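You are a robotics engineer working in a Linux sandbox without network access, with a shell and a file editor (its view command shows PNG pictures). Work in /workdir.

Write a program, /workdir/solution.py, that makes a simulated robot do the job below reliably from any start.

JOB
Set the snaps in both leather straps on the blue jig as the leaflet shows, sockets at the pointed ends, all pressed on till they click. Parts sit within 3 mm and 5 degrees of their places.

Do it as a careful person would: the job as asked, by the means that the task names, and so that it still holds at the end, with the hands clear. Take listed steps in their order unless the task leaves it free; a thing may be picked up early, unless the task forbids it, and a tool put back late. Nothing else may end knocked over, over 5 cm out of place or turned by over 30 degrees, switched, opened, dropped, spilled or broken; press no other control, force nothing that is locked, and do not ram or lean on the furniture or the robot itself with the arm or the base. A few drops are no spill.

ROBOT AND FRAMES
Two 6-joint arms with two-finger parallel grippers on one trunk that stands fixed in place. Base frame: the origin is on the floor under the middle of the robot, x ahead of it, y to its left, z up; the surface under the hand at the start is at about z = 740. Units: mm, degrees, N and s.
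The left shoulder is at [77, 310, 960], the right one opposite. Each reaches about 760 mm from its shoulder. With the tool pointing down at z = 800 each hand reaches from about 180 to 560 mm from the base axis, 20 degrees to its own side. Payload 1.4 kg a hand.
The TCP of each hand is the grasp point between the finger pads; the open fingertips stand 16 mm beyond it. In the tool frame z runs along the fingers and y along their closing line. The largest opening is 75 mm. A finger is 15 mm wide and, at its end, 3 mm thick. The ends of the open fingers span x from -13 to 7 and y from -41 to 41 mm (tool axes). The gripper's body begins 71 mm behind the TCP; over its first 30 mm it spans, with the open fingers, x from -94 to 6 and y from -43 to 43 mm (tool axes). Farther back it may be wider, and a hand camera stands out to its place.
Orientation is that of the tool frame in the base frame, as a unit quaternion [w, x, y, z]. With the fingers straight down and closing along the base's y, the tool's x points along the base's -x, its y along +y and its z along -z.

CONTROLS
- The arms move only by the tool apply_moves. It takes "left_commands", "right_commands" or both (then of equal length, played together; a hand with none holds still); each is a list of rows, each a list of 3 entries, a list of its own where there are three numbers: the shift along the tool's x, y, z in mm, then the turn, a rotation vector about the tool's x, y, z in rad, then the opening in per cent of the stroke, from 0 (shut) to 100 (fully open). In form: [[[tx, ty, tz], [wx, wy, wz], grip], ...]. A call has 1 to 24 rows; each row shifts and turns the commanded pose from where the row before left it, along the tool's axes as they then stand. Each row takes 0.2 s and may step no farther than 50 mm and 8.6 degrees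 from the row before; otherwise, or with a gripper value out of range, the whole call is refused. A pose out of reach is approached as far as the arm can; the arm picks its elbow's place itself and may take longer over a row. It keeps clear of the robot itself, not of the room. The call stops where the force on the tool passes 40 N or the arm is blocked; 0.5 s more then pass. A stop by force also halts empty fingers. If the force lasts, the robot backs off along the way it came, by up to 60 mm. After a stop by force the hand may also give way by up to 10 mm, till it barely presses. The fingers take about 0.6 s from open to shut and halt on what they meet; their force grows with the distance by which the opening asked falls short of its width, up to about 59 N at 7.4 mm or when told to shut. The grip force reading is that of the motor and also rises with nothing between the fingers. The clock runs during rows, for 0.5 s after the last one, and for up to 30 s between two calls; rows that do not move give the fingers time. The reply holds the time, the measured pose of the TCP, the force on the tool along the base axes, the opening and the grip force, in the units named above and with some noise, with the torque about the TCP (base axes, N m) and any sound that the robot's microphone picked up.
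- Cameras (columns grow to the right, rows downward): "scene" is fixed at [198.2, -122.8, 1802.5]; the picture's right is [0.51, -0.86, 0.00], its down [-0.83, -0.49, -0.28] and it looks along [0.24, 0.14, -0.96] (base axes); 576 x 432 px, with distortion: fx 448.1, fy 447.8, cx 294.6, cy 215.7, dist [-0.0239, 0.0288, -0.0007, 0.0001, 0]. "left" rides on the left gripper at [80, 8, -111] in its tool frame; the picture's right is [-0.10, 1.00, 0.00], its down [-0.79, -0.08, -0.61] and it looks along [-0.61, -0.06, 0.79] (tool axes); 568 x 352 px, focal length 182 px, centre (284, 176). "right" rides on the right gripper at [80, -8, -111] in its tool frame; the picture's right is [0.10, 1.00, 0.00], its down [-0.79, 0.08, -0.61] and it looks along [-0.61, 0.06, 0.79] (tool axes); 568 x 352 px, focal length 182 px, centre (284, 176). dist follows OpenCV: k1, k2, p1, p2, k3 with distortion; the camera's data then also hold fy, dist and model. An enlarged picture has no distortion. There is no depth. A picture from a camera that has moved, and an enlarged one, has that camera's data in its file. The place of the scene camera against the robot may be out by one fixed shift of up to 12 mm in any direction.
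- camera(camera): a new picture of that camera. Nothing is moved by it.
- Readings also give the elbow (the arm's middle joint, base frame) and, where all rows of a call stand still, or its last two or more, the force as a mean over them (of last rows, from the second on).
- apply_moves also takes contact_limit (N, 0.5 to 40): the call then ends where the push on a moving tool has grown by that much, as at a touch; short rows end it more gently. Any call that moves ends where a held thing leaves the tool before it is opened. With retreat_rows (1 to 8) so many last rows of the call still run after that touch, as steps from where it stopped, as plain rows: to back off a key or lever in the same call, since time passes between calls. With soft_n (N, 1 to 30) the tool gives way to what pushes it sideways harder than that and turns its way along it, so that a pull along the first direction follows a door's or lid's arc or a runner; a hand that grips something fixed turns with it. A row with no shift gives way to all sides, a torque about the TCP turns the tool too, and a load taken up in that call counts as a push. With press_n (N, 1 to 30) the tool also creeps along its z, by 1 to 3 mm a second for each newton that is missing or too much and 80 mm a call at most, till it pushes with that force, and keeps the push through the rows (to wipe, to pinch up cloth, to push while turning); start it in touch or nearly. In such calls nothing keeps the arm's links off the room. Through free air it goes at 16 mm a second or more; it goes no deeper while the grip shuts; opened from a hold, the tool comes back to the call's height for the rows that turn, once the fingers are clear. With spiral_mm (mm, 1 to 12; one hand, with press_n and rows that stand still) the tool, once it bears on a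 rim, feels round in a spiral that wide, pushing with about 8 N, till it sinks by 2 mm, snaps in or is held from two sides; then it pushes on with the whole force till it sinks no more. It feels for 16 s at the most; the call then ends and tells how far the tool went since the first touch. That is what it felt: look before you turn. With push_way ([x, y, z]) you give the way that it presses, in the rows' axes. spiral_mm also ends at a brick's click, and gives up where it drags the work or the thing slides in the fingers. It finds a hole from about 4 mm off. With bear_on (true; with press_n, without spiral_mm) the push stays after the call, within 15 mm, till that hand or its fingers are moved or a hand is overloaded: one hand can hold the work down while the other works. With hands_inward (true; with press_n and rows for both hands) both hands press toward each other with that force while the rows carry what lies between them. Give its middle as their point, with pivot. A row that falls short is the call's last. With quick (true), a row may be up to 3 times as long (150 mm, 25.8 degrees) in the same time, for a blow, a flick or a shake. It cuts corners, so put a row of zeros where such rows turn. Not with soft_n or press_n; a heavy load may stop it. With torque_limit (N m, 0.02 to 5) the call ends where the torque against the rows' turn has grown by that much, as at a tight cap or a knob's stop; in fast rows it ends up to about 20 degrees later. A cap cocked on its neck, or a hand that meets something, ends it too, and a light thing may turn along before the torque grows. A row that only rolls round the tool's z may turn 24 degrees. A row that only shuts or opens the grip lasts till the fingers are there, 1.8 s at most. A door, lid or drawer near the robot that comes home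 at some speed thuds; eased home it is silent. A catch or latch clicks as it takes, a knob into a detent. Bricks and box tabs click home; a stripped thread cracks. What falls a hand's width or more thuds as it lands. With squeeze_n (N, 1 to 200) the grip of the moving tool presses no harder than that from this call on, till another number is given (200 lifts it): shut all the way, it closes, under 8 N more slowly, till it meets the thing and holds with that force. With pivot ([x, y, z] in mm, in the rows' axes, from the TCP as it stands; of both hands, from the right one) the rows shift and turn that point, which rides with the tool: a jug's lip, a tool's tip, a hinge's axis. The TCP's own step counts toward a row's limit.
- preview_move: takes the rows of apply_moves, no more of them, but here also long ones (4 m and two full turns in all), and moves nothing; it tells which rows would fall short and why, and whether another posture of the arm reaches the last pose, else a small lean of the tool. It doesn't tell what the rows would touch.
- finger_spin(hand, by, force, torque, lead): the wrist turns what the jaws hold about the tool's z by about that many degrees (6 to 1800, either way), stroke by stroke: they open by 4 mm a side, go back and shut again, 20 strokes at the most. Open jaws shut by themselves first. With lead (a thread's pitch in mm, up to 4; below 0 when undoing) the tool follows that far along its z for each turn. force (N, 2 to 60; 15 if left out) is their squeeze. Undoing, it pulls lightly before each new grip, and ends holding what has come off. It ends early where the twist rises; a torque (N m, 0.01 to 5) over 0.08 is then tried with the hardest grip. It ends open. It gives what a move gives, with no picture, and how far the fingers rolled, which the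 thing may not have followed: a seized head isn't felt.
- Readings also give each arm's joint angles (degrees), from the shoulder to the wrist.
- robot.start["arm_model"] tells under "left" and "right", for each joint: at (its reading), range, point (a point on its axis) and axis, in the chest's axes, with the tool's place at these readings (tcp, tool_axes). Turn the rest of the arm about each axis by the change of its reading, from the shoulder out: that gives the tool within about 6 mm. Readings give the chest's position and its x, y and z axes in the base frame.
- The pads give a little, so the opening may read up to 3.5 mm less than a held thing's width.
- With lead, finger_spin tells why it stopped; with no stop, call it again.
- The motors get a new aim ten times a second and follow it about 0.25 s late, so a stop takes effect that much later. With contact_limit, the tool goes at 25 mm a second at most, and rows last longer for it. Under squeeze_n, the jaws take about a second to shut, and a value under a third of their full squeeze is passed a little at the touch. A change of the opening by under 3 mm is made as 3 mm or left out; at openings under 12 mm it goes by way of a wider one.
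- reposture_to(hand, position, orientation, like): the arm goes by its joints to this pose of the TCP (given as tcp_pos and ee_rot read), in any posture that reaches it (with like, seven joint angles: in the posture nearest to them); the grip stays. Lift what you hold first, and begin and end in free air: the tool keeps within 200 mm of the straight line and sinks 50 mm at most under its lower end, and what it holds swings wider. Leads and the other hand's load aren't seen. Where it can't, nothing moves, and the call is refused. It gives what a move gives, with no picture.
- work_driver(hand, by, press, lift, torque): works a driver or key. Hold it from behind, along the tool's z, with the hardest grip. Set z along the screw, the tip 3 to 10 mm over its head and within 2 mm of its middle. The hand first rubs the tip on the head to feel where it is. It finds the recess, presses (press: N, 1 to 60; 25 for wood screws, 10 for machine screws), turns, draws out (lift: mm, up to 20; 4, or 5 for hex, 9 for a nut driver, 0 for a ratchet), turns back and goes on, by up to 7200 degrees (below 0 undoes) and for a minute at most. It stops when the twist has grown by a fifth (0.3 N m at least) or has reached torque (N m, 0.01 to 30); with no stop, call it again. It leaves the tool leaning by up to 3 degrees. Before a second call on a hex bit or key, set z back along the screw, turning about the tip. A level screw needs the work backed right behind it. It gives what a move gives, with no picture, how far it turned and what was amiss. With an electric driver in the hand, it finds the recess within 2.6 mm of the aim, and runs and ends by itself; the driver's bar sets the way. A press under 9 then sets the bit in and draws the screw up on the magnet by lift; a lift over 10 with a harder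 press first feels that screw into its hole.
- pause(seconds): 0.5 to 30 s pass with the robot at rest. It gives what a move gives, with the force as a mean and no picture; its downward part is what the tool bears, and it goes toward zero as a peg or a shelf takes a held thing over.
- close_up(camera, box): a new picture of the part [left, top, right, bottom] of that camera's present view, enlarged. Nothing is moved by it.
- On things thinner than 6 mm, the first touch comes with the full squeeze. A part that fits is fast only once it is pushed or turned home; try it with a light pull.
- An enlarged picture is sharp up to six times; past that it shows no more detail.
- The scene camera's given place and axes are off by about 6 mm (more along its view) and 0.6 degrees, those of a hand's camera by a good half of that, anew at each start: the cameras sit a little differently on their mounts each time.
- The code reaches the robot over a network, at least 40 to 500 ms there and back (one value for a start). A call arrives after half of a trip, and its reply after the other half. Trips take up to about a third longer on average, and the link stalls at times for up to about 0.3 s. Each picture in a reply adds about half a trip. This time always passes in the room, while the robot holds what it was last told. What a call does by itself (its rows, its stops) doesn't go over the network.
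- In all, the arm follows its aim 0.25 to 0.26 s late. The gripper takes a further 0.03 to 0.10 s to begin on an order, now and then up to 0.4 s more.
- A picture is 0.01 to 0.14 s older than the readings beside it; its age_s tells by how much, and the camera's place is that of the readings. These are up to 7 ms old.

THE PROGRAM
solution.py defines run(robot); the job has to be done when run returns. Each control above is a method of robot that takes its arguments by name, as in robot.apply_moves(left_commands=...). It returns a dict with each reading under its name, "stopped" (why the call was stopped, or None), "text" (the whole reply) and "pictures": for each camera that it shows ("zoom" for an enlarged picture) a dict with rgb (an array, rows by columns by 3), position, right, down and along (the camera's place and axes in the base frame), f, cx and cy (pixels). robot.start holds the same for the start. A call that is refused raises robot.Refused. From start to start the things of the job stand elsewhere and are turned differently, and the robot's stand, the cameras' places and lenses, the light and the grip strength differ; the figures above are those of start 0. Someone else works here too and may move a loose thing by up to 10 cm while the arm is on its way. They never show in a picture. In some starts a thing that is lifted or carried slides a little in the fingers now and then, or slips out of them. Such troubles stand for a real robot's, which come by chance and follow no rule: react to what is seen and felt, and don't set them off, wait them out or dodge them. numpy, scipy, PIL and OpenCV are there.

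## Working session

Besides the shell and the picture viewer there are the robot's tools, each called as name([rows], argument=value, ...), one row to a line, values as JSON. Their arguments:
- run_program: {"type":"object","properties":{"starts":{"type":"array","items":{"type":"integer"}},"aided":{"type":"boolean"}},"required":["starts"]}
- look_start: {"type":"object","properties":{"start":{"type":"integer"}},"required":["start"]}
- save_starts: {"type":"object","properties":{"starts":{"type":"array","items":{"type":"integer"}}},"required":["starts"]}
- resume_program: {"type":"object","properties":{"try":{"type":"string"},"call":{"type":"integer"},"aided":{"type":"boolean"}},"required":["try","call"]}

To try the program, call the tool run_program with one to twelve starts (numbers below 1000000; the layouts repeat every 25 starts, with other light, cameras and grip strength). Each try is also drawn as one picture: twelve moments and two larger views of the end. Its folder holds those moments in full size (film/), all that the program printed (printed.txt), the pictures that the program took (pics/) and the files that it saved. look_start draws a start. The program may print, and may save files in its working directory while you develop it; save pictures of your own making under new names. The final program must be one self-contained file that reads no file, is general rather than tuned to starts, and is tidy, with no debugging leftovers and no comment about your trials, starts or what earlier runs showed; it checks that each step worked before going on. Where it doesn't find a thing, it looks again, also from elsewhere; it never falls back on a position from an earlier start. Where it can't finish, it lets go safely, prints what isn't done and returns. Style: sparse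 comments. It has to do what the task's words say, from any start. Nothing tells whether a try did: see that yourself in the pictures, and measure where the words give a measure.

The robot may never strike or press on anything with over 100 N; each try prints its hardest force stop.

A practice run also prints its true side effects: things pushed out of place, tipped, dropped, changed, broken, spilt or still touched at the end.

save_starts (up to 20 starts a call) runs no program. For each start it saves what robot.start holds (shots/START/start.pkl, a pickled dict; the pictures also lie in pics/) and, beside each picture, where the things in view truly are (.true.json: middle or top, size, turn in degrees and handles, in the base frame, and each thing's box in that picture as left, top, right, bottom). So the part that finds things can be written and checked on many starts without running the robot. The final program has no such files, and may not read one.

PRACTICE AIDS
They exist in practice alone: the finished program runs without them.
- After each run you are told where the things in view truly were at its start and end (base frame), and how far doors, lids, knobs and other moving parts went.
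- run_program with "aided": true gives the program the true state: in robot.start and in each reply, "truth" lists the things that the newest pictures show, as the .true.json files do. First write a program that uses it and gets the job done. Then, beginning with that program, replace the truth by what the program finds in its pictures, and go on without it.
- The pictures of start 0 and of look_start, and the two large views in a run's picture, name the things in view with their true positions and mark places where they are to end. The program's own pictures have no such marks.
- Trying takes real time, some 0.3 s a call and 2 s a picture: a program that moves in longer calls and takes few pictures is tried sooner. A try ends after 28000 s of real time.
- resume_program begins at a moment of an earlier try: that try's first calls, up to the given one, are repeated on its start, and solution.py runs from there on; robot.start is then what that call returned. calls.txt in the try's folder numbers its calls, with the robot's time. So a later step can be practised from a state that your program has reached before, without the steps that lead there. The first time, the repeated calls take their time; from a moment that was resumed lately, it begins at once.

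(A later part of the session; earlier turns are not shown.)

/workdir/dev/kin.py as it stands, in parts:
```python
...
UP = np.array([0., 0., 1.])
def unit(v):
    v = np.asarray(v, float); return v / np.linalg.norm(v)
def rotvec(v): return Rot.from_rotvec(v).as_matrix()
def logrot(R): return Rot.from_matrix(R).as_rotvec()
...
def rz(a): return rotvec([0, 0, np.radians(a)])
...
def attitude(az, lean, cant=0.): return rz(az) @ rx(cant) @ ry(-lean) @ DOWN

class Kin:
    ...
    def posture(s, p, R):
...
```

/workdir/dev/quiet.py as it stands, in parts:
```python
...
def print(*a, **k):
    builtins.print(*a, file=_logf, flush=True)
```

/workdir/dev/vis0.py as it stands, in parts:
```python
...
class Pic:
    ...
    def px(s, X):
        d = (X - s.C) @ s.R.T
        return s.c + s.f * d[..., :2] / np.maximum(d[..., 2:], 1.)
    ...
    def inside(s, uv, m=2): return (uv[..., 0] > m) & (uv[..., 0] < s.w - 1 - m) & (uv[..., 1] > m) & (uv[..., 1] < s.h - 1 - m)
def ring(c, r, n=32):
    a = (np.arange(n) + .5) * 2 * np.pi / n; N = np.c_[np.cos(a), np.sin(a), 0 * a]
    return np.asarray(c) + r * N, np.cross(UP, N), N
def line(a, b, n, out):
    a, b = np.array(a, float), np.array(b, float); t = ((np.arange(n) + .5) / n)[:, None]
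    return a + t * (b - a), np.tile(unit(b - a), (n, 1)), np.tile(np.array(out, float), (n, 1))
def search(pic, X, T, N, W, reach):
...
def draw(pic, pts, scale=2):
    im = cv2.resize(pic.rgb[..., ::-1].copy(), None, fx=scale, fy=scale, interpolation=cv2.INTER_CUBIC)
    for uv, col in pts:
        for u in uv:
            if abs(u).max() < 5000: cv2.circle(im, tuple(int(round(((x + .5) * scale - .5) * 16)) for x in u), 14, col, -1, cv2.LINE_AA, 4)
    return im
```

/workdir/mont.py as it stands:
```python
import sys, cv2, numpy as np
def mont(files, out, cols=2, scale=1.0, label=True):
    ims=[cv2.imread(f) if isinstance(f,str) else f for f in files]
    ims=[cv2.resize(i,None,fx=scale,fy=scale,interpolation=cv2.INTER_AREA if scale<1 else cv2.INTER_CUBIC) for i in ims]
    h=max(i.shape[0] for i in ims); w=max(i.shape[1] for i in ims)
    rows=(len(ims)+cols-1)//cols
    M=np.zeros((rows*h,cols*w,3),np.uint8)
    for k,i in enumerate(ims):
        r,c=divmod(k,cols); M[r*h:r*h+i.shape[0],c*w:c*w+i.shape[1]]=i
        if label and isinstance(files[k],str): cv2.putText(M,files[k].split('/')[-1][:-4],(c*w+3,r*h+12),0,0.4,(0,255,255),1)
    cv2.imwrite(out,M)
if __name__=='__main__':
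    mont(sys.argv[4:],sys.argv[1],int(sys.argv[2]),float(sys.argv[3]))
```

View /workdir/tmp/a.png

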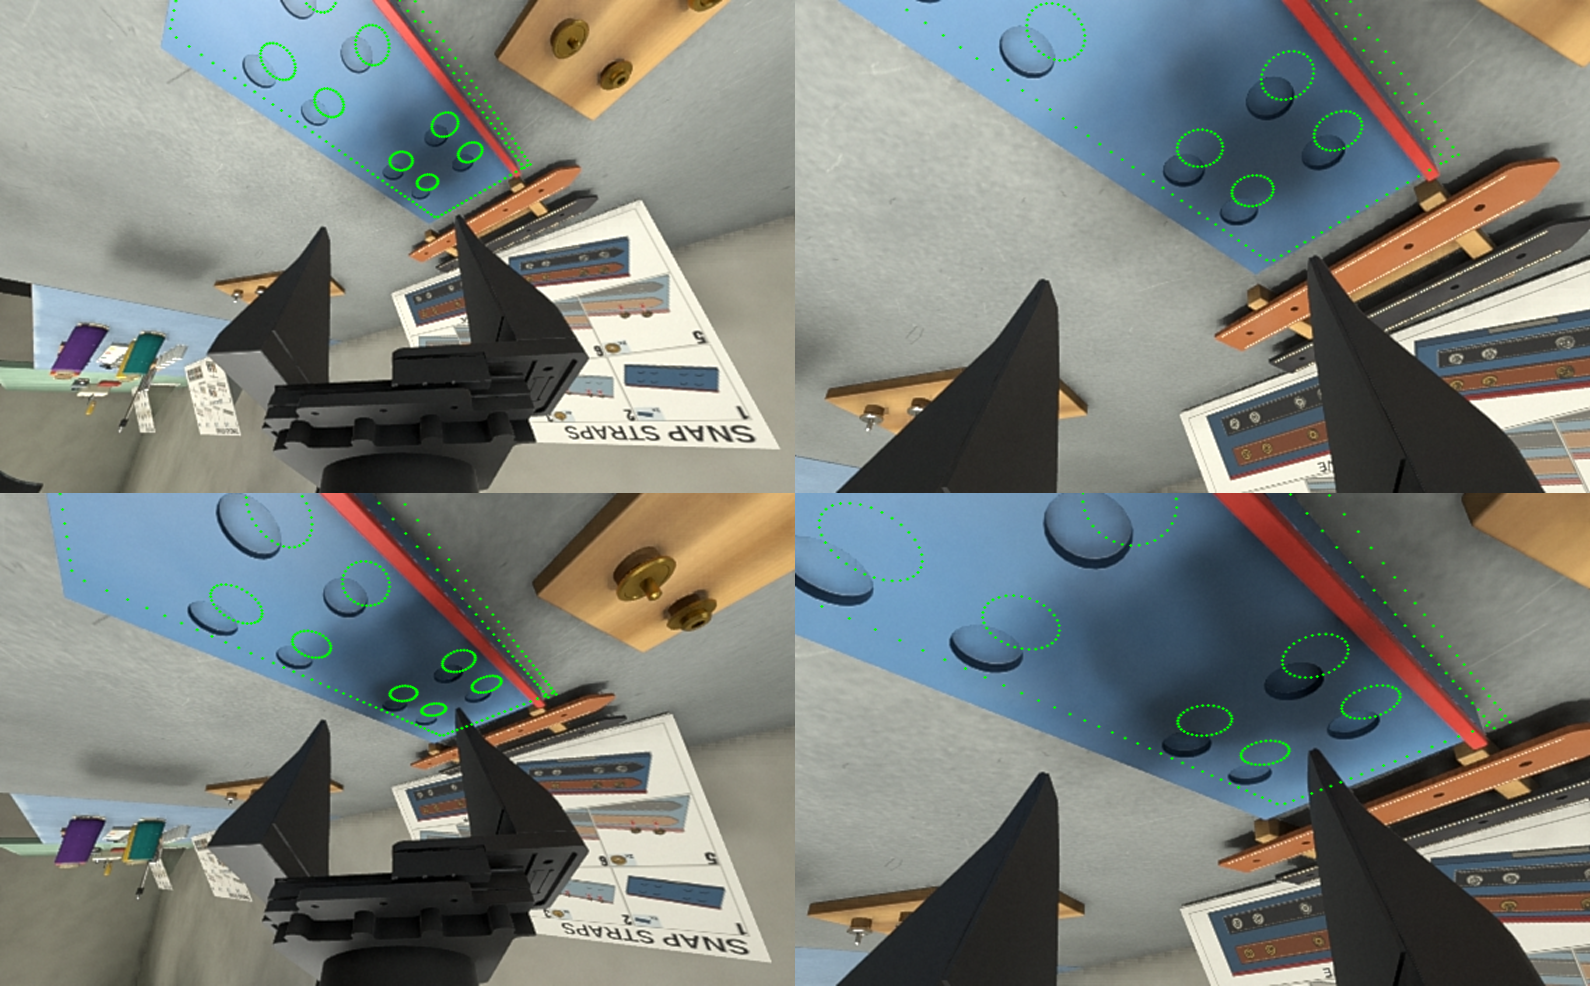

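```bash
cd /workdir; cat >> dev/vis0.py << 'EOF'
def darkmask(pic):
    im = cv2.GaussianBlur(pic.im,(0,0),1.5); m = (im.max(2) < 75) & (im[...,2] < im[...,0]*1.35+3)
    m = cv2.morphologyEx(m.astype(np.uint8), cv2.MORPH_OPEN, np.ones((5,5),np.uint8))
    return cv2.dilate(m, np.ones((9,9),np.uint8))
def maskat(m, uv):
    u = np.clip(np.round(uv).astype(int), 0, [m.shape[1]-1, m.shape[0]-1]); return m[u[:,1],u[:,0]] > 0
def coarse(pic, X, T, N, W, span=60, step=2):
    uv = pic.px(X); t = pic.px(X + .2 * T) - uv; t /= np.linalg.norm(t, axis=1, keepdims=True) + 1e-9
    n = np.c_[-t[:, 1], t[:, 0]]; n *= np.sign(np.sum(n * (pic.px(X + .2 * N) - uv), 1))[:, None]
    g = np.log(cv2.GaussianBlur(pic.im,(0,0),1.5)+10)
    gx, gy = np.gradient(g, axis=1), np.gradient(g, axis=0)
    best = (-1,)
    for du in range(-span, span+1, step):
        for dv in range(-span, span+1, step):
            u = np.round(uv + [du,dv]).astype(int); ok = pic.inside(u); u = u[ok]
            D = gx[u[:,1],u[:,0]]*n[ok,:1] + gy[u[:,1],u[:,0]]*n[ok,1:]
            S = np.where(np.abs(W[ok]).sum(1) > 0, (D*W[ok]).sum(1), np.linalg.norm(D,axis=1)/1.7)
            sc = np.clip(S,-.02,.04).sum()
            if sc > best[0]: best = (sc, du, dv)
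    return np.array(best[1:])
EOF
cat > tmp/j2.py << 'EOF'
import sys; sys.path.insert(0,'/workdir/dev')
from vis0 import *
from mont import mont
G0 = np.array([40,80,24,-28,11, 135,-59,59,53,4., 3.])
def model(g):
    x1,x2,y1,y2,r,L,ya,yb,yf,hf,dp = g
    P=[]
    for x in (-x2,-x1,x1,x2):
        for y in (y1,y2):
            P.append((*ring([x,y,0],r),[.33,.33,.33],0))
            P.append((*ring([x,y,-dp],r),[-.33,-.33,-.33],1))
    P.append((*line([-L,ya,0],[L,ya,0],40,[0,-1,0]),[0,0,0],2))
    for s in (-1,1): P.append((*line([s*L,ya,0],[s*L,yf,0],20,[s,0,0]),[0,0,0],3))
    P.append((*line([-L,yb,hf],[L,yb,hf],40,[0,1,0]),[-1,0,0],4))
    P.append((*line([-L,yf,hf],[L,yf,hf],40,[0,-1,0]),[-1,0,0],5))
    return [np.vstack([p[i] for p in P]) for i in range(3)] + [np.vstack([np.tile(p[3],(len(p[0]),1)) for p in P]), np.concatenate([[p[4]]*len(p[0]) for p in P])]
views=[]
for run in ('006_start0','006_start3'):
    D = pickle.load(open(f'runs/{run}/log.pkl','rb')); J = D['J']; log=D['log']
    i=0
    while i<len(log):
        e=log[i]
        if e['tag']=='free': pics=[Pic(log[i+1]['pic']),Pic(e['pic'])]; i+=2
        else: pics=[Pic(e['pic'])]; i+=1
        views.append(dict(run=run,e=e,pics=pics,R=rz(J['yaw']),t=np.array([*J['centre'][:2],758.]),J=J, m=[darkmask(p) for p in pics]))
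def obs(v,g,reach):
    X,T,N,W,K = model(g); R,t=v['R'],v['t']; out=[]
    for p,m in zip(v['pics'],v['m']):
        Xw=X@R.T+t; to=p.C-Xw; to/=np.linalg.norm(to,axis=1,keepdims=True); fac=(to*(N@R.T)).sum(1)
        q,n,w=search(p,Xw,T@R.T,N@R.T,W,reach*(p.f/363)**.5)
        w=w*~maskat(m,q)*((Xw-p.C)@p.R[2]>30)
        w[(K==1)&(fac>-.4)]=0; w[(K==4)&(fac>0)]=0; w[(K==5)&(fac>0)]=0
        out.append((q,n,w))
    return out
def res(v,o,g,x):
    X=model(g)[0] if len(g)<20 else g; Xw=X@(rotvec(x[:3]/100)@v['R']).T+v['t']+x[3:]
    return np.concatenate([(((p.px(Xw)-q)*n).sum(1)*w)[w>0] for p,(q,n,w) in zip(v['pics'],o)])
def upd(v,x): v['R']=rotvec(x[:3]/100)@v['R']; v['t']=v['t']+x[3:]
def fit(v,g,reaches):
    X=model(g)[0]
    for reach in reaches:
        o=obs(v,g,reach)
        r=least_squares(lambda x: np.r_[res(v,o,X,x),x*.05*reach],np.zeros(6),loss='cauchy',f_scale=reach/5,max_nfev=15); upd(v,r.x)
    v['o']=o; v['rms']=np.median(abs(r.fun)); v['n']=(abs(r.fun)<.5).sum()
for v in views:
    X,T,N,W,K=model(G0); k=K!=1; p=v['pics'][0]; R=v['R']
    d=coarse(p,X[k]@R.T+v['t'],T[k]@R.T,N[k]@R.T,W[k],48,3)
    w=p.R.T@np.array([-d[1],d[0],0])/p.f; Q=rotvec(w); v['R']=Q@v['R']; v['t']=p.C+Q@(v['t']-p.C)
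    fit(v,G0,(12,10,8,6,4))
g=G0.copy()
for it in range(5):
    good=[v for v in views if v['e']['tag']=='free' and v['rms']<np.median([u['rms'] for u in views])*1.5]
    def f(z):
        gg=z[:11].copy(); X=model(gg)[0]
        return np.r_[np.concatenate([res(v,v['o'],X,z[11+6*i:17+6*i]) for i,v in enumerate(good[:14])]),(z[5]-135)*300,(z[6]+59)*300]
    r=least_squares(f,np.r_[g,np.zeros(6*len(good[:14]))],loss='cauchy',f_scale=.5,max_nfev=8); g=r.x[:11]; print(g)
    for v in views: fit(v,g,(5,3,2))
for v in views:
    e=v['e']; R0=rz(v['J']['yaw']); t0=np.array([*v['J']['centre'][:2],758.]); Q=R0@v['R'].T
    ptrue=t0+Q@(e['p']-v['t']); v['Q']=Q; v['dp']=ptrue-e['p']
    print(v['run'],e['hand'][0],e['tag'],e['p'],'dp',ptrue-e['p'],'dR',np.degrees(logrot(Q)),'tool',np.degrees(e['R'].T@logrot(Q)),'f',e['f'][2],'%.2f'%v['rms'],v['n'])
pickle.dump([{k:v[k] for k in ('run','Q','dp','rms','n','R','t')}|{k:v['e'][k] for k in ('hand','tag','p','q','f','cp','cR')}|{'Rt':v['e']['R']} for v in views],open('tmp/views.pkl','wb'))
mont([draw(v['pics'][0],[(v['pics'][0].px(model(g)[0]@v['R'].T+v['t'])[v['o'][0][2]>0],(0,255,0))],1.4) for v in (views[1],views[3],views[10],views[30])],'tmp/a.png',2)
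EOF
time python3 tmp/j2.py > tmp/out.txt; head -34 tmp/out.txt; grep start3 tmp/out.txt | grep free
```

```text
[ 41.22  81.6   23.03 -29.08  10.27 135.   -59.    56.96  51.78   6.35   3.52]
[ 41.55  82.1   21.43 -30.74  10.14 135.   -59.    55.09  49.77   6.34   3.5 ]
[ 41.76  82.49  21.48 -30.89  10.19 135.   -59.    55.29  49.93   6.36   3.54]
[ 41.9   82.77  21.74 -30.8   10.22 135.   -59.    55.6   50.3    6.43   3.55]
[ 42.79  84.54  23.46 -30.2   10.44 135.   -59.    58.05  52.62   6.55   3.62]
006_start0 l free [449.9  14.6 882.2] dp [ 0.97  7.29 -4.12] dR [ 1.21 -0.11  0.24] tool [-1.07  0.62  0.13] f -0.4 0.12 627
006_start0 l free [449.2  13.6 814.9] dp [ 1.52  8.19 -4.65] dR [1.22 0.19 0.1 ] tool [-0.81  0.88  0.34] f -0.2 0.12 739
006_start0 l free [450.6  11.6 822.1] dp [-2.39  4.95 -2.86] dR [ 1.29 -0.24 -0.36] tool [-1.2  -0.52  0.38] f -1.2 0.15 553
006_start0 l free [448.4  11.9 812.8] dp [-4.8   2.   -3.23] dR [ 1.23  0.06 -0.39] tool [-0.61 -1.08  0.38] f -0.2 0.20 584
006_start0 l free [451.8  14.8 823.8] dp [ 1.03  8.53 -2.82] dR [ 1.38 -0.34  0.14] tool [-1.35  0.43 -0.13] f 0.5 0.14 599
006_start0 l free [447.7  16.  812.4] dp [ 4.95  6.36 -2.94] dR [ 1.43 -0.14  0.09] tool [-0.36  1.39 -0.1 ] f 1.0 0.18 633
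006_start0 l free [446.1  12.5 813.1] dp [-0.88  6.8  -4.17] dR [ 1.21  0.16 -0.26] tool [-0.86  0.61  0.67] f -0.2 0.11 641
006_start0 l free [450.2  14.4 822.2] dp [-1.7   4.91 -3.15] dR [ 1.02 -0.17 -0.02] tool [-0.35 -0.96  0.19] f -1.2 0.14 617
006_start0 l free [392.8  -1.7 813.3] dp [-1.15  8.78 -3.83] dR [ 1.43 -0.1   0.03] tool [-1.31 -0.56  0.19] f -1.2 0.14 710
006_start0 l free [503.2  30.  822.4] dp [-2.78  4.81 -3.48] dR [ 1.03  0.09 -0.32] tool [-0.64 -0.24  0.84] f -0.2 0.14 405
006_start0 l free [451.9  15.5 797.9] dp [-1.45  7.97 -3.34] dR [1.28 0.01 0.04] tool [-1.15 -0.39  0.41] f -0.4 0.13 535
006_start0 l press [450.6  11.7 793.6] dp [-2.7   5.26 -2.07] dR [ 1.35  0.02 -0.29] tool [-1.28 -0.4   0.32] f 0.6 0.13 189
006_start0 l press [451.1  11.9 782.4] dp [-2.9   5.42 -2.36] dR [ 1.45 -0.02 -0.29] tool [-1.36 -0.46  0.32] f 0.9 0.14 179
006_start0 l press [451.4  11.8 773.5] dp [-2.93  5.55 -1.98] dR [ 1.45 -0.02 -0.28] tool [-1.37 -0.48  0.31] f 2.7 0.17 176
006_start0 l press [451.4  11.5 773.1] dp [-2.88  5.84 -1.55] dR [ 1.44  0.02 -0.27] tool [-1.37 -0.43  0.3 ] f 5.3 0.16 173
006_start0 l press [451.5  11.6 772.3] dp [-2.84  5.65 -1.12] dR [ 1.37  0.03 -0.26] tool [-1.3  -0.39  0.28] f 8.8 0.16 170
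006_start0 l press [451.4  11.4 771.8] dp [-2.48  6.11 -0.58] dR [ 1.37  0.03 -0.22] tool [-1.31 -0.39  0.24] f 10.7 0.16 171
006_start0 l press [451.   10.9 773. ] dp [-2.74  5.94 -1.57] dR [ 1.32  0.08 -0.22] tool [-1.28 -0.33  0.23] f 5.6 0.16 169
006_start0 l press [448.2  14.  774.5] dp [-2.61  5.45 -2.36] dR [ 1.41  0.02 -0.25] tool [-1.35 -0.42  0.24] f -0.2 0.16 168
006_start0 l press [445.1  15.9 780.5] dp [-2.34  5.55 -3.15] dR [ 1.36  0.03 -0.22] tool [-1.31 -0.39  0.19] f -1.3 0.18 173
006_start0 l press [452.7  10.  792.9] dp [-0.91  8.44 -3.3 ] dR [1.2  0.   0.01] tool [-0.99 -0.36  0.57] f 1.0 0.13 278
006_start0 l press [451.7  10.6 780.5] dp [-1.06  8.51 -3.32] dR [1.18 0.02 0.01] tool [-0.98 -0.34  0.56] f 0.4 0.14 279
006_start0 l press [451.7  10.7 774.8] dp [-1.01  8.53 -3.1 ] dR [1.19 0.01 0.  ] tool [-0.98 -0.36  0.57] f 4.6 0.17 297
006_start0 l press [451.7  11.  774.1] dp [-1.33  8.48 -2.5 ] dR [ 1.21 -0.01 -0.03] tool [-0.97 -0.38  0.61] f 7.0 0.14 296
006_start0 l press [452.6  11.8 773.6] dp [-1.97  7.35 -1.96] dR [ 1.2  -0.05 -0.2 ] tool [-0.86 -0.41  0.75] f 10.4 0.14 285
006_start0 l press [452.5  11.9 773. ] dp [-1.91  7.41 -1.09] dR [ 1.24 -0.11 -0.29] tool [-0.84 -0.48  0.84] f 14.0 0.16 281
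006_start0 l press [452.9  11.9 773.9] dp [-2.13  7.29 -2.3 ] dR [ 1.29 -0.06 -0.26] tool [-0.9  -0.44  0.85] f 8.2 0.16 281
006_start0 l press [453.   12.  775.4] dp [-2.33  6.97 -3.64] dR [ 1.3  -0.03 -0.27] tool [-0.91 -0.42  0.87] f 0.6 0.14 272
006_start0 l press [446.3  17.5 779.2] dp [-2.4   7.39 -3.8 ] dR [ 1.3   0.01 -0.27] tool [-0.94 -0.4   0.85] f -0.8 0.15 273
006_start3 l free [437.3   5.7 880.6] dp [0.64 0.48 1.66] dR [ 1.28 -1.21 -0.82] tool [-1.36 -0.19  1.38] f -1.3 0.12 562
006_start3 l free [438.1   4.8 809.1] dp [0.48 1.3  1.6 ] dR [ 1.53 -0.97 -0.77] tool [-1.21  0.16  1.54] f -0.7 0.13 617
006_start3 l free [438.3   4.3 822.8] dp [ 0.48 -1.85  1.11] dR [ 0.72 -1.15 -1.67] tool [-0.46 -1.26  1.68] f -0.1 0.20 501
006_start3 l free [436.9   6.  812.8] dp [-0.98 -1.34  0.43] dR [ 0.68 -1.35 -1.74] tool [ 0.87 -1.27  1.72] f -0.2 0.16 623
006_start3 l free [438.6   7.3 812.1] dp [ 2.53 -1.03  1.47] dR [ 1.5  -1.01 -1.18] tool [-1.09  1.46  1.14] f 0.4 0.15 607
006_start3 l free [437.6   8.8 812.1] dp [ 2.47 -1.58  2.03] dR [ 1.74 -1.11 -1.31] tool [0.52 2.02 1.27] f 1.1 0.16 619
006_start3 l free [438.4   4.9 812.6] dp [ 0.21 -0.88  1.42] dR [ 1.7  -1.42 -1.24] tool [-1.07  1.39  1.83] f -0.3 0.11 706
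006_start3 l free [440.3   6.1 822.3] dp [0.38 0.73 2.29] dR [ 1.17 -0.82 -1.08] tool [-0.56 -0.84  1.47] f 0.0 0.12 548
006_start3 l free [392.9  41.  812.4] dp [ 0.49 -1.37  1.86] dR [ 1.23 -0.95 -1.38] tool [-1.3  -0.01  1.63] f 0.1 0.13 734
006_start3 l free [481.9 -28.7 820.4] dp [-1.37  0.27  1.82] dR [ 1.66 -1.15 -0.8 ] tool [-1.21  0.11  1.8 ] f 0.7 0.13 446
006_start3 l free [440.4   4.3 797. ] dp [-0.14 -0.76  2.32] dR [ 1.37 -1.06 -1.22] tool [-1.18  0.    1.76] f 0.3 0.13 588
006_start3 r free [439.2   2.6 882.3] dp [10.03 -4.28 -5.51] dR [-2.04  1.32 -3.78] tool [2.04 2.27 3.3 ] f -0.8 0.18 581
006_start3 r free [438.9   4.  813.3] dp [10.33 -4.62 -6.12] dR [-1.46  1.85 -3.67] tool [1.77 2.34 3.23] f -0.9 0.15 623
006_start3 r free [439.6   5.3 821.9] dp [ 5.21 -2.92 -5.07] dR [-2.4   0.27 -3.37] tool [-0.14  2.41  3.37] f 0.0 0.19 517
006_start3 r free [440.    3.4 813.2] dp [-29.63   4.95   5.93] dR [-2.31  1.02 -2.81] tool [-2.39  0.74  2.83] f -0.7 0.27 291
006_start3 r free [444.2  13.3 814.4] dp [ 3.45 -5.58 -7.11] dR [-2.5   0.05 -3.04] tool [1.69 2.   2.95] f -1.9 0.18 594
006_start3 r free [434.3   3.5 811.6] dp [ 7.5  -8.56 -6.79] dR [-3.   0.6 -3. ] tool [2.96 0.67 3.03] f -0.3 0.23 496
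006_start3 r free [436.9   1.8 812.6] dp [ 7.49 -2.17 -6.51] dR [-2.17  1.92 -3.7 ] tool [1.01 2.84 3.61] f -1.2 0.13 684
006_start3 r free [436.7   5.4 821.4] dp [-4.08 -0.87 -3.51] dR [-3.63  1.4  -2.62] tool [-2.23  1.27  3.92] f -0.2 0.15 497
006_start3 r free [443.3 -54.1 812.8] dp [ 2.37 -3.49  2.91] dR [-4.16  0.39 -3.05] tool [-0.62  3.96  3.27] f 0.5 0.29 306
006_start3 r free [428.1  59.8 824.7] dp [ 2.6  -1.02 -5.41] dR [-3.25  2.67 -3.19] tool [-0.84  2.75  4.43] f 0.0 0.16 368
006_start3 r free [434.5   8.4 795.3] dp [-13.4  -15.49 -10.3 ] dR [-5.08  2.69  6.75] tool [-5.71  4.5  -5.08] f 0.9 0.15 355
real	0m40.471s
user	0m45.182s
sys	0m0.933s
```

```bash
cd /workdir; cat >> dev/vis0.py << 'EOF'
import json
def load(path):
    c = json.load(open(path[:-4] + '.json')); c['rgb'] = cv2.imread(path)[..., ::-1].copy(); return Pic(c)
def backproject(p, uv, z):
    d = np.c_[(np.asarray(uv, float) - p.c) / p.f, np.ones(len(uv))] @ p.R
    return p.C + d * ((z - p.C[2]) / d[:, 2])[:, None]
def ortho(p, R, t, xr, yr, s):
    xs = np.arange(xr[0], xr[1], 1 / s); ys = np.arange(yr[1], yr[0], -1 / s)
    X = np.stack([*np.meshgrid(xs, ys), np.zeros((len(ys), len(xs)))], -1) @ R.T + t
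    uv = p.px(X).astype(np.float32)
    im = cv2.remap(p.rgb[..., ::-1].copy(), uv[..., 0], uv[..., 1], cv2.INTER_CUBIC)
    for x in range(int(np.ceil(xr[0] / 10)) * 10, int(xr[1]), 10):
        u = int((x - xr[0]) * s); cv2.line(im, (u, 0), (u, 8), (0, 255, 255)); 
        if x % 20 == 0: cv2.putText(im, str(x), (u - 10, 20), 0, .35, (0, 255, 255))
    for y in range(int(np.ceil(yr[0] / 10)) * 10, int(yr[1]), 10):
        u = int((yr[1] - y) * s); cv2.line(im, (0, u), (8, u), (0, 255, 255)); cv2.putText(im, str(y), (10, u + 4), 0, .35, (0, 255, 255))
    return im
EOF
cat > tmp/j3.py << 'EOF'
import sys; sys.path.insert(0,'/workdir/dev')
from vis0 import *
from mont import mont
p=load('runs/001_start0/pics/009_zoom.png')
pk=np.array([[814,91],[789,140],[736,242],[708,294],[881,122],[856,171],[804,276],[777,328]])-[576,0]
X=backproject(p,pk,758); c=X.mean(0); u=unit(X[0]+X[4]-X[3]-X[7]); R=np.c_[u,np.cross(UP,u),UP]; print(c,np.degrees(np.arctan2(u[1],u[0])));print((X-c)@R)
d=c-[451,12,758]
a=ortho(p,R,c,(-150,150),(-70,70),5)
p=load('runs/001_start0/pics/008_zoom.png')
X=backproject(p,[[111,193],[188,224],[346,290],[425,322],[161,89],[237,119],[394,182],[471,214]],757.5); c=X[:4].mean(0); u=unit(X[3]-X[0]); R=np.c_[u,np.cross(UP,u),UP];print(c-d);print((X-c)@R)
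b=ortho(p,R,c,(-150,150),(-50,120),5)
cv2.imwrite('tmp/a.png',np.vstack([a,b]))
EOF
python3 tmp/j3.py
```

```text
[455.78   0.27 758.  ] 3.9000304711269784
[[ 85.45  27.49   0.  ]
 [ 43.06  27.12   0.  ]
 [-42.97  27.     0.  ]
 [-85.87  27.56   0.  ]
 [ 85.86 -27.18   0.  ]
 [ 43.71 -27.03   0.  ]
 [-43.47 -27.71   0.  ]
 [-85.78 -27.25   0.  ]]
[637.35   7.   757.5 ]
[[-86.11  -0.02   0.  ]
 [-43.46   0.3    0.  ]
 [ 43.44  -0.25   0.  ]
 [ 86.13  -0.02   0.  ]
 [-85.89  64.41   0.  ]
 [-43.32  64.78   0.  ]
 [ 43.74  64.99   0.  ]
 [ 86.11  64.52   0.  ]]
```

View /workdir/tmp/a.png

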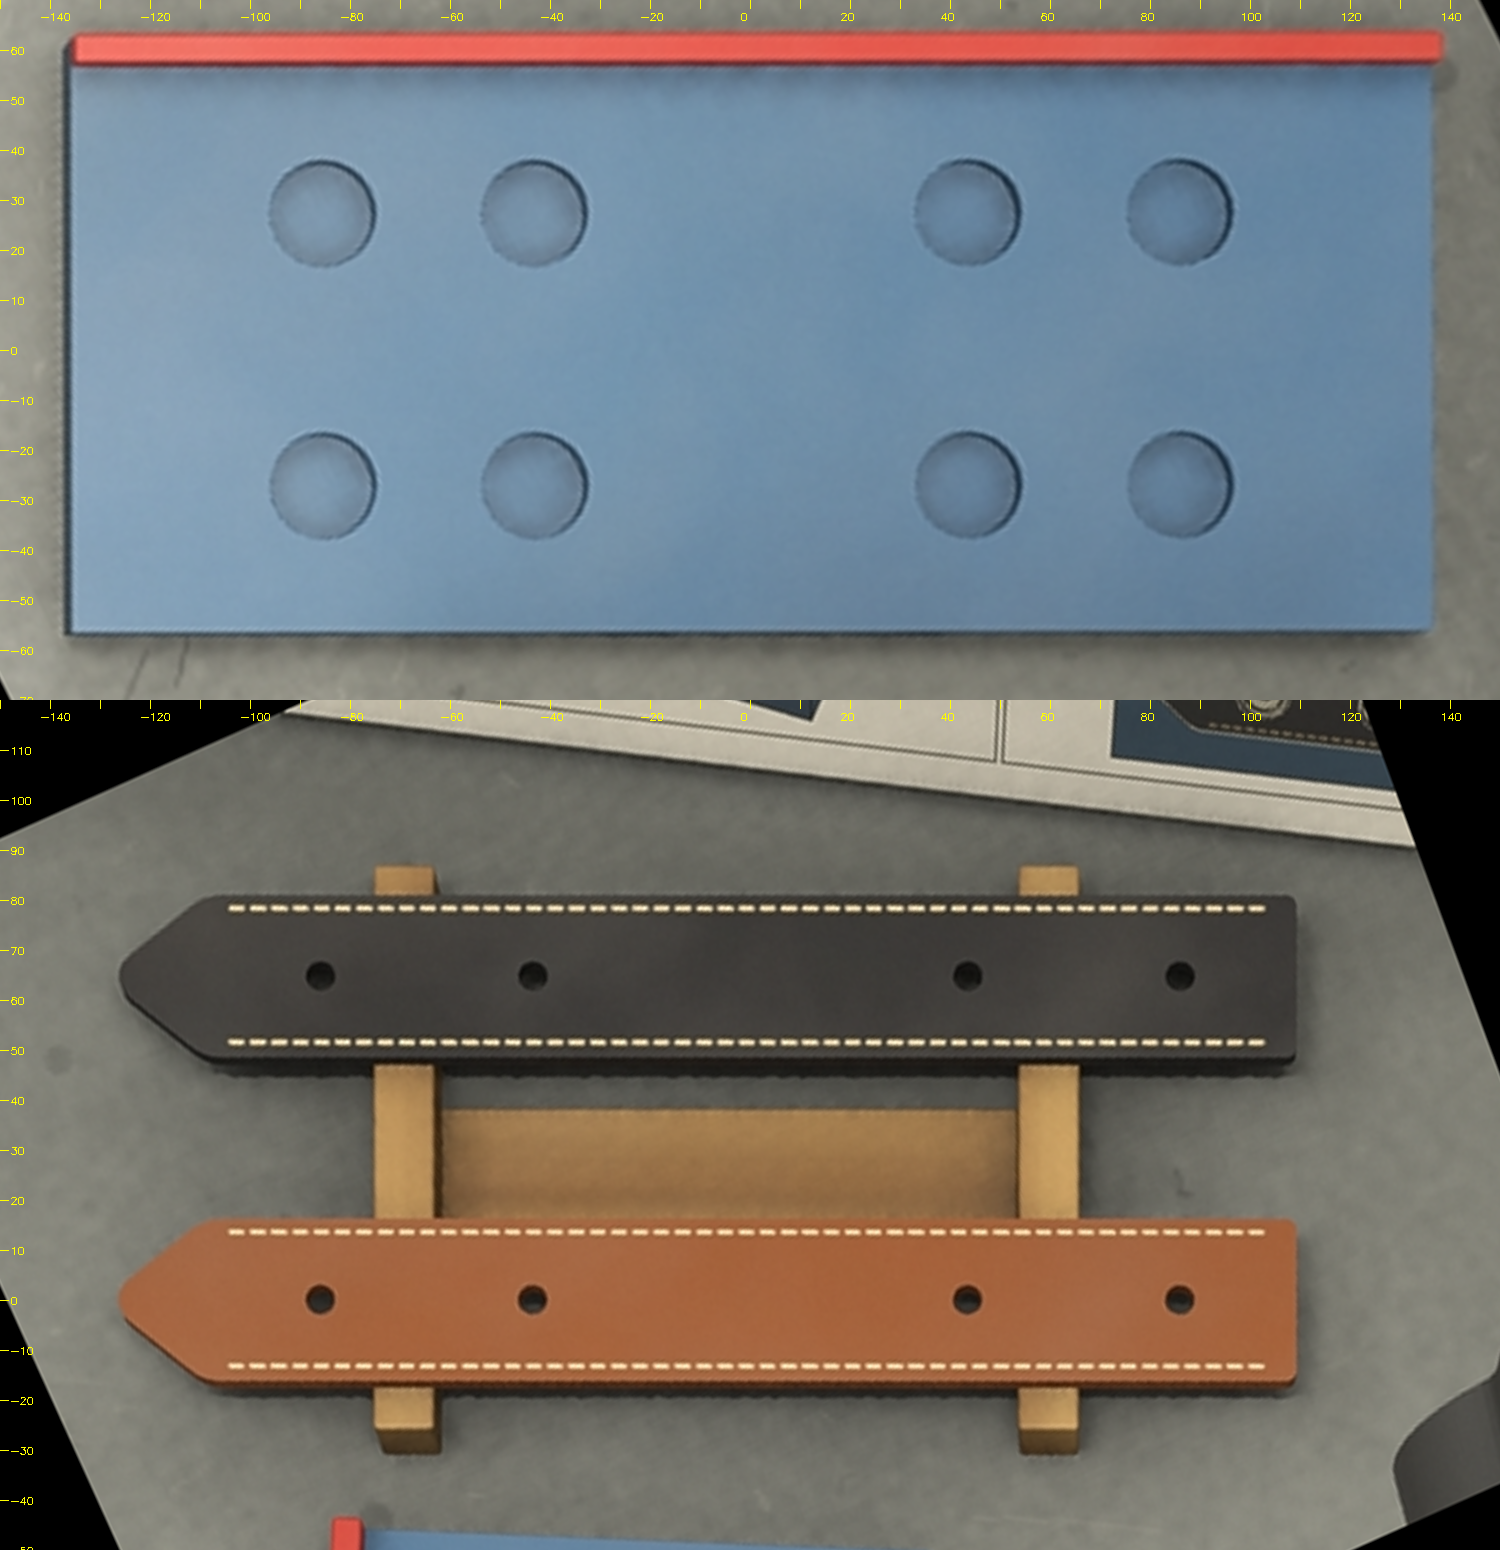

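```bash
cd /workdir; cat > tmp/p1.py << 'EOF'
import sys; sys.path.insert(0,'/workdir/dev')
from vis0 import *
from mont import mont
def side(p,uv,z,s=22,half=13):
    X=backproject(p,[uv],z)[0]; d=unit(X-p.C); r=unit(np.cross(d,UP)); u=np.cross(r,d)
    print(X,np.linalg.norm(X-p.C),'elev',np.degrees(np.arcsin(-d[2])))
    return ortho(p,np.c_[r,u,-d],X,(-half,half),(-half-3,half+3),s)
p=load('runs/004_start0/pics/004_zoom.png'); a=side(p,[260,188],763)
p=load('runs/004_start0/pics/007_zoom.png'); b=side(p,[872-568,316],764); c=side(p,[1019-568,240],761)
p=load('runs/001_start0/pics/010_zoom.png')
X=backproject(p,np.array([[93,674],[212,687],[333,701],[455,714]])-[0,435],763); cc=X.mean(0); u=unit(X[3]-X[0]); R=np.c_[u,np.cross(UP,u),UP]
print((X-cc)@R); print((backproject(p,np.array([[114,557],[234,573],[352,582],[473,600]])-[0,435],763)-cc)@R)
print((backproject(p,np.array([[63,501],[553,555],[521,801],[15,743]])-[0,435],752)-cc)@R)
cv2.imwrite('tmp/a.png',np.hstack([a,b,c]))
EOF
python3 tmp/p1.py
```

```text
[434.52 273.14 763.  ] 182.3961449216584 elev 31.831530968062843
[528.06 198.85 764.  ] 284.90101675966804 elev 19.520927578855396
[507.13 246.56 761.  ] 251.97828887934236 elev 22.93683645134432
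[[-75.35   0.04   0.  ]
 [-25.52   0.1    0.  ]
 [ 25.05  -0.17   0.  ]
 [ 75.82   0.04   0.  ]]
[[-75.58  52.79   0.  ]
 [-24.47  51.49   0.  ]
 [ 25.17  53.22   0.  ]
 [ 76.5   51.08   0.  ]]
[[-104.37   80.31  -11.  ]
 [ 106.24   79.92  -11.  ]
 [ 106.76  -30.66  -11.  ]
 [-105.1   -29.96  -11.  ]]
```

View /workdir/tmp/a.png

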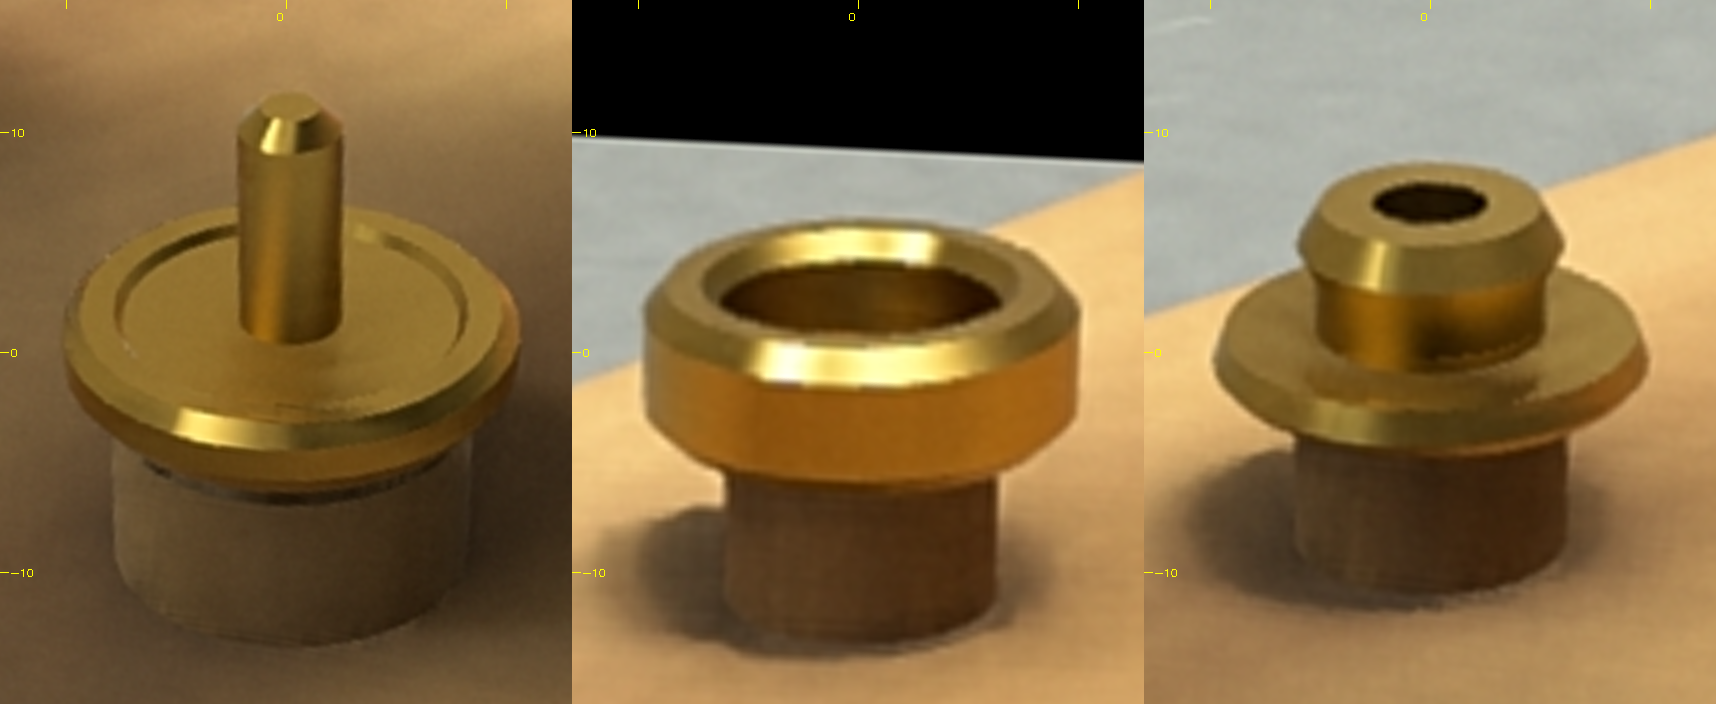

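```bash
cd /workdir; cat > tmp/r1.py << 'EOF'
import sys; sys.path.insert(0,'/workdir/dev')
from vis0 import *
s=pickle.load(open('shots/0/start.pkl','rb'))
K={h:Kin(s['arm_model'][h],np.array(s['chest position'])) for h in ('left','right')}
k=K['left']; print(k.base,k.off,k.l1,k.l2,k.l3,k.w)
def ok(k,g,R):
    q=k.posture(g-R@[0,0,14],R); return q['span']<511 and abs(q['roll'])<114 and abs(q['swing'])<84 and abs(q['pitch'])<85
def best(c,yaw,offs,skews=(0,15,30,45),z=756):
    out=[]
    for sk in skews:
        found=None
        for cant in range(0,50,3):
            for h in K:
                for o in offs:
                    g=np.array([*c[:2],z])+rz(yaw)@[o,0,0]
                    for lean in (0,10,-10,20,-20,30,-30,40):
                        for az in (yaw+sk,yaw-sk,yaw+180+sk,yaw+180-sk):
                            for cc in (cant,-cant):
                                if not found and ok(K[h],g,attitude(az,lean,cc)): found=(cant,h[0],o,lean)
                if found: break
            if found: break
        out.append(found)
    return out
for i in (0,1,2,3,4,6,10):
    T=json.load(open(f'shots/{i}/pics/000_scene.true.json'))['things']
    for t in T:
        if 'strap' in t['name']: print(i,t['name'][:5],t['centre'][:2],best(t['centre'],t['yaw'],(-90,100)))
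print('place')
for i in range(12):
    T=json.load(open(f'shots/{i}/pics/000_scene.true.json'))['things']
    t=[t for t in T if 'jig' in t['name']]
    if not t: continue
    t=t[0]
    for y in (24,-30):
        c=np.array(t['centre'])+rz(t['yaw'])@[0,y,0]
        print(i,t['yaw'],c[:2],best(c,t['yaw'],(0,),(0,),760),best(c,t['yaw'],(-64,64),(0,),760))
EOF
python3 tmp/r1.py
```

```text
[ 60.  300.  960.1] 20.01924074484344 264.0126890889906 252.16671072923168 73.93957701265305 [ -44.07    0.01 -166.39]
0 brown [633.0, 13.0] [(3, 'l', -90, -30), (0, 'l', -90, 40), (0, 'l', -90, 30), (0, 'l', -90, 30)]
0 black [697.0, 21.0] [(21, 'l', -90, 40), (15, 'l', -90, 40), (9, 'l', -90, 40), (3, 'l', -90, 40)]
1 brown [676.0, -65.0] [(21, 'l', -90, 40), (15, 'l', -90, 40), (9, 'l', -90, 40), (6, 'l', -90, 40)]
1 black [740.0, -55.0] [(39, 'l', -90, 40), (39, 'l', -90, 40), (36, 'r', 100, -30), (36, 'r', 100, 40)]
2 brown [605.0, 11.0] [(6, 'l', -90, -20), (0, 'l', -90, 40), (0, 'l', -90, 30), (0, 'l', -90, 30)]
2 black [669.0, 11.0] [(21, 'l', -90, 30), (15, 'l', -90, 40), (6, 'l', -90, 40), (0, 'l', -90, 40)]
3 brown [626.0, 4.0] [(9, 'l', -90, 40), (3, 'l', -90, 40), (0, 'l', -90, 40), (0, 'l', -90, 30)]
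3 black [690.0, 4.0] [(27, 'l', -90, 30), (21, 'l', -90, 40), (15, 'l', -90, 40), (9, 'r', 100, 40)]
4 brown [622.0, 92.0] [(9, 'r', 100, -30), (3, 'l', -90, -20), (0, 'l', -90, 30), (0, 'l', -90, 30)]
4 black [686.0, 88.0] [(27, 'l', -90, 0), (18, 'l', -90, 40), (12, 'l', -90, 40), (6, 'l', -90, 40)]
6 brown [682.0, -64.0] [(27, 'l', -90, -20), (18, 'r', 100, 40), (12, 'r', 100, 40), (6, 'r', 100, 40)]
6 black [746.0, -60.0] [(45, 'r', 100, 0), (39, 'r', 100, 30), (33, 'r', 100, 40), (33, 'r', 100, 40)]
10 brown [626.0, -96.0] [(9, 'r', 100, -10), (0, 'r', 100, -30), (0, 'r', -90, 40), (0, 'l', -90, 40)]
10 black [690.0, -96.0] [(24, 'r', 100, 0), (18, 'r', 100, -20), (9, 'r', 100, 40), (3, 'r', 100, 40)]
place
0 4.0 [449.33  35.94] [(0, 'l', 0, 0)] [(0, 'l', -64, 0)]
0 4.0 [453.09 -17.93] [(0, 'l', 0, 10)] [(0, 'l', -64, 0)]
1 -90.0 [585.   0.] [(3, 'l', 0, -30)] [(0, 'l', -64, -30)]
1 -90.0 [531.  -0.] [(0, 'l', 0, -20)] [(0, 'l', -64, 0)]
2 -172.0 [422.34  50.23] [(0, 'l', 0, 0)] [(0, 'l', -64, 0)]
2 -172.0 [414.82 103.71] [(0, 'l', 0, 0)] [(0, 'l', -64, 0)]
3 -17.0 [446.02  27.95] [(0, 'l', 0, 0)] [(0, 'l', -64, 0)]
3 -17.0 [430.23 -23.69] [(0, 'l', 0, 10)] [(0, 'l', -64, 0)]
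4 11.0 [420.42  51.56] [(0, 'l', 0, 0)] [(0, 'l', -64, 0)]
4 11.0 [430.72  -1.45] [(0, 'l', 0, 0)] [(0, 'l', -64, 0)]
5 -90.0 [535. -50.] [(0, 'l', 0, 40)] [(0, 'l', -64, -20)]
5 -90.0 [481. -50.] [(0, 'l', 0, 20)] [(0, 'l', -64, 10)]
6 -5.0 [491.09 -17.09] [(0, 'l', 0, 20)] [(0, 'l', -64, 0)]
6 -5.0 [486.39 -70.89] [(0, 'l', 0, 30)] [(0, 'l', -64, 10)]
7 -90.0 [535.  50.] [(0, 'l', 0, 0)] [(0, 'l', -64, 0)]
7 -90.0 [481.  50.] [(0, 'l', 0, 0)] [(0, 'l', -64, 0)]
8 -6.0 [448.51 -47.13] [(0, 'l', 0, 10)] [(0, 'l', -64, 0)]
8 -6.0 [ 442.86 -100.84] [(0, 'l', 0, 20)] [(0, 'l', -64, 10)]
9 -90.0 [535.  50.] [(0, 'l', 0, 0)] [(0, 'l', -64, 0)]
9 -90.0 [481.  50.] [(0, 'l', 0, 0)] [(0, 'l', -64, 0)]
10 179.0 [ 447.58 -109.  ] [(0, 'l', 0, 30)] [(0, 'l', -64, 40)]
10 179.0 [448.52 -55.  ] [(0, 'l', 0, 10)] [(0, 'l', -64, 30)]
11 104.0 [453.71 -19.81] [(0, 'l', 0, 10)] [(0, 'l', -64, 20)]
11 104.0 [506.11  -6.74] [(0, 'l', 0, 20)] [(0, 'l', -64, 30)]
```

save_starts(starts=[12,13,14,15,16,17,18,19])

```text
shots/12: start.pkl, pics/000_scene.true.json, pics/000_right.true.json, pics/000_left.true.json
shots/13: start.pkl, pics/000_scene.true.json, pics/000_right.true.json, pics/000_left.true.json
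shots/14: start.pkl, pics/000_scene.true.json, pics/000_right.true.json, pics/000_left.true.json
shots/15: start.pkl, pics/000_scene.true.json, pics/000_right.true.json, pics/000_left.true.json
shots/16: start.pkl, pics/000_scene.true.json, pics/000_right.true.json, pics/000_left.true.json
shots/17: start.pkl, pics/000_scene.true.json, pics/000_right.true.json, pics/000_left.true.json
shots/18: start.pkl, pics/000_scene.true.json, pics/000_right.true.json, pics/000_left.true.json
shots/19: start.pkl, pics/000_scene.true.json, pics/000_right.true.json, pics/000_left.true.json
```

```bash
cd /workdir; python3 - << 'EOF'
import json, glob
names=set()
for f in glob.glob('shots/*/pics/*.true.json'):
    for t in json.load(open(f))['things']: names.add((t['name'],tuple(t['size'])))
print(names)
for i in range(12,20):
    t=json.load(open(f'shots/{i}/pics/000_scene.true.json'))['things']
    print(i, [(o['name'][:5], [int(v) for v in o['centre'][:2]], o['yaw']) for o in t if 'jig' in o['name'] or 'strap' in o['name']], [([[int(v) for v in o['centre'][:2]] for o in t if m+' snap cap' in o['name']][::3], [o['yaw'] for o in t if m in o['name']][:1]) for m in ('brass','nickel')])
EOF
python3 mont.py tmp/a.png 4 0.7 $(for i in 12 13 14 15 16 17 18 19; do echo shots/$i/pics/000_scene.png; done)
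```

```text
{('brass snap cap', (20.0, 20.0, 14.0)), ('nickel snap socket', (19.0, 19.0, 6.0)), ('brown leather strap', (234.0, 32.0, 4.0)), ('brass snap stud', (19.0, 19.0, 8.0)), ('snap jig', (270.0, 118.0, 22.0)), ('black leather strap', (234.0, 32.0, 4.0)), ('nickel snap cap', (20.0, 20.0, 14.0)), ('brass snap socket', (19.0, 19.0, 6.0))}
12 [('snap ', [481, -153], 87.0), ('brown', [597, -178], -98.0), ('black', [661, -187], -98.0)] [([[439, 236], [506, 101]], [-64.0]), ([[425, -380], [481, -519]], [-68.0])]
13 [('snap ', [437, -40], -128.0), ('brown', [613, -45], -88.0), ('black', [677, -43], -88.0)] [([[485, 337], [492, 187]], [-87.0]), ([[594, -257], [582, -407]], [-94.0])]
14 [('snap ', [424, 2], 178.0), ('brown', [629, 68], -92.0), ('black', [693, 67], -92.0)] [([[412, 397], [448, 252]], [-76.0]), ([[530, -198], [508, -346]], [-98.0])]
15 [('snap ', [422, 26], -177.0), ('brown', [605, -117], -93.0), ('black', [669, -120], -93.0)] [([[396, 361], [422, 213]], [-80.0]), ([[411, -109], [429, -257]], [-83.0])]
16 [('snap ', [499, -37], 7.0), ('brown', [676, 4], -90.0), ('black', [740, 4], -90.0)] [([[515, 310], [543, 163]], [-79.0]), ([[499, -176], [435, -312]], [-115.0])]
17 [('snap ', [416, 37], 21.0), ('brown', [619, 54], -100.0), ('black', [682, 43], -100.0)] [([[461, 346], [440, 198]], [-98.0]), ([[434, -179], [423, -329]], [-94.0])]
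18 [('snap ', [511, -50], -90.0), ('brown', [630, -52], -79.0), ('black', [693, -40], -79.0)] [([[511, 287], [496, 138]], [-96.0]), ([[481, -242], [481, -392]], [-90.0])]
19 [('snap ', [484, -131], 47.0), ('brown', [679, -117], -91.0), ('black', [743, -119], -91.0)] [([[615, 222], [538, 93]], [-121.0]), ([[448, -362], [525, -490]], [-59.0])]
```

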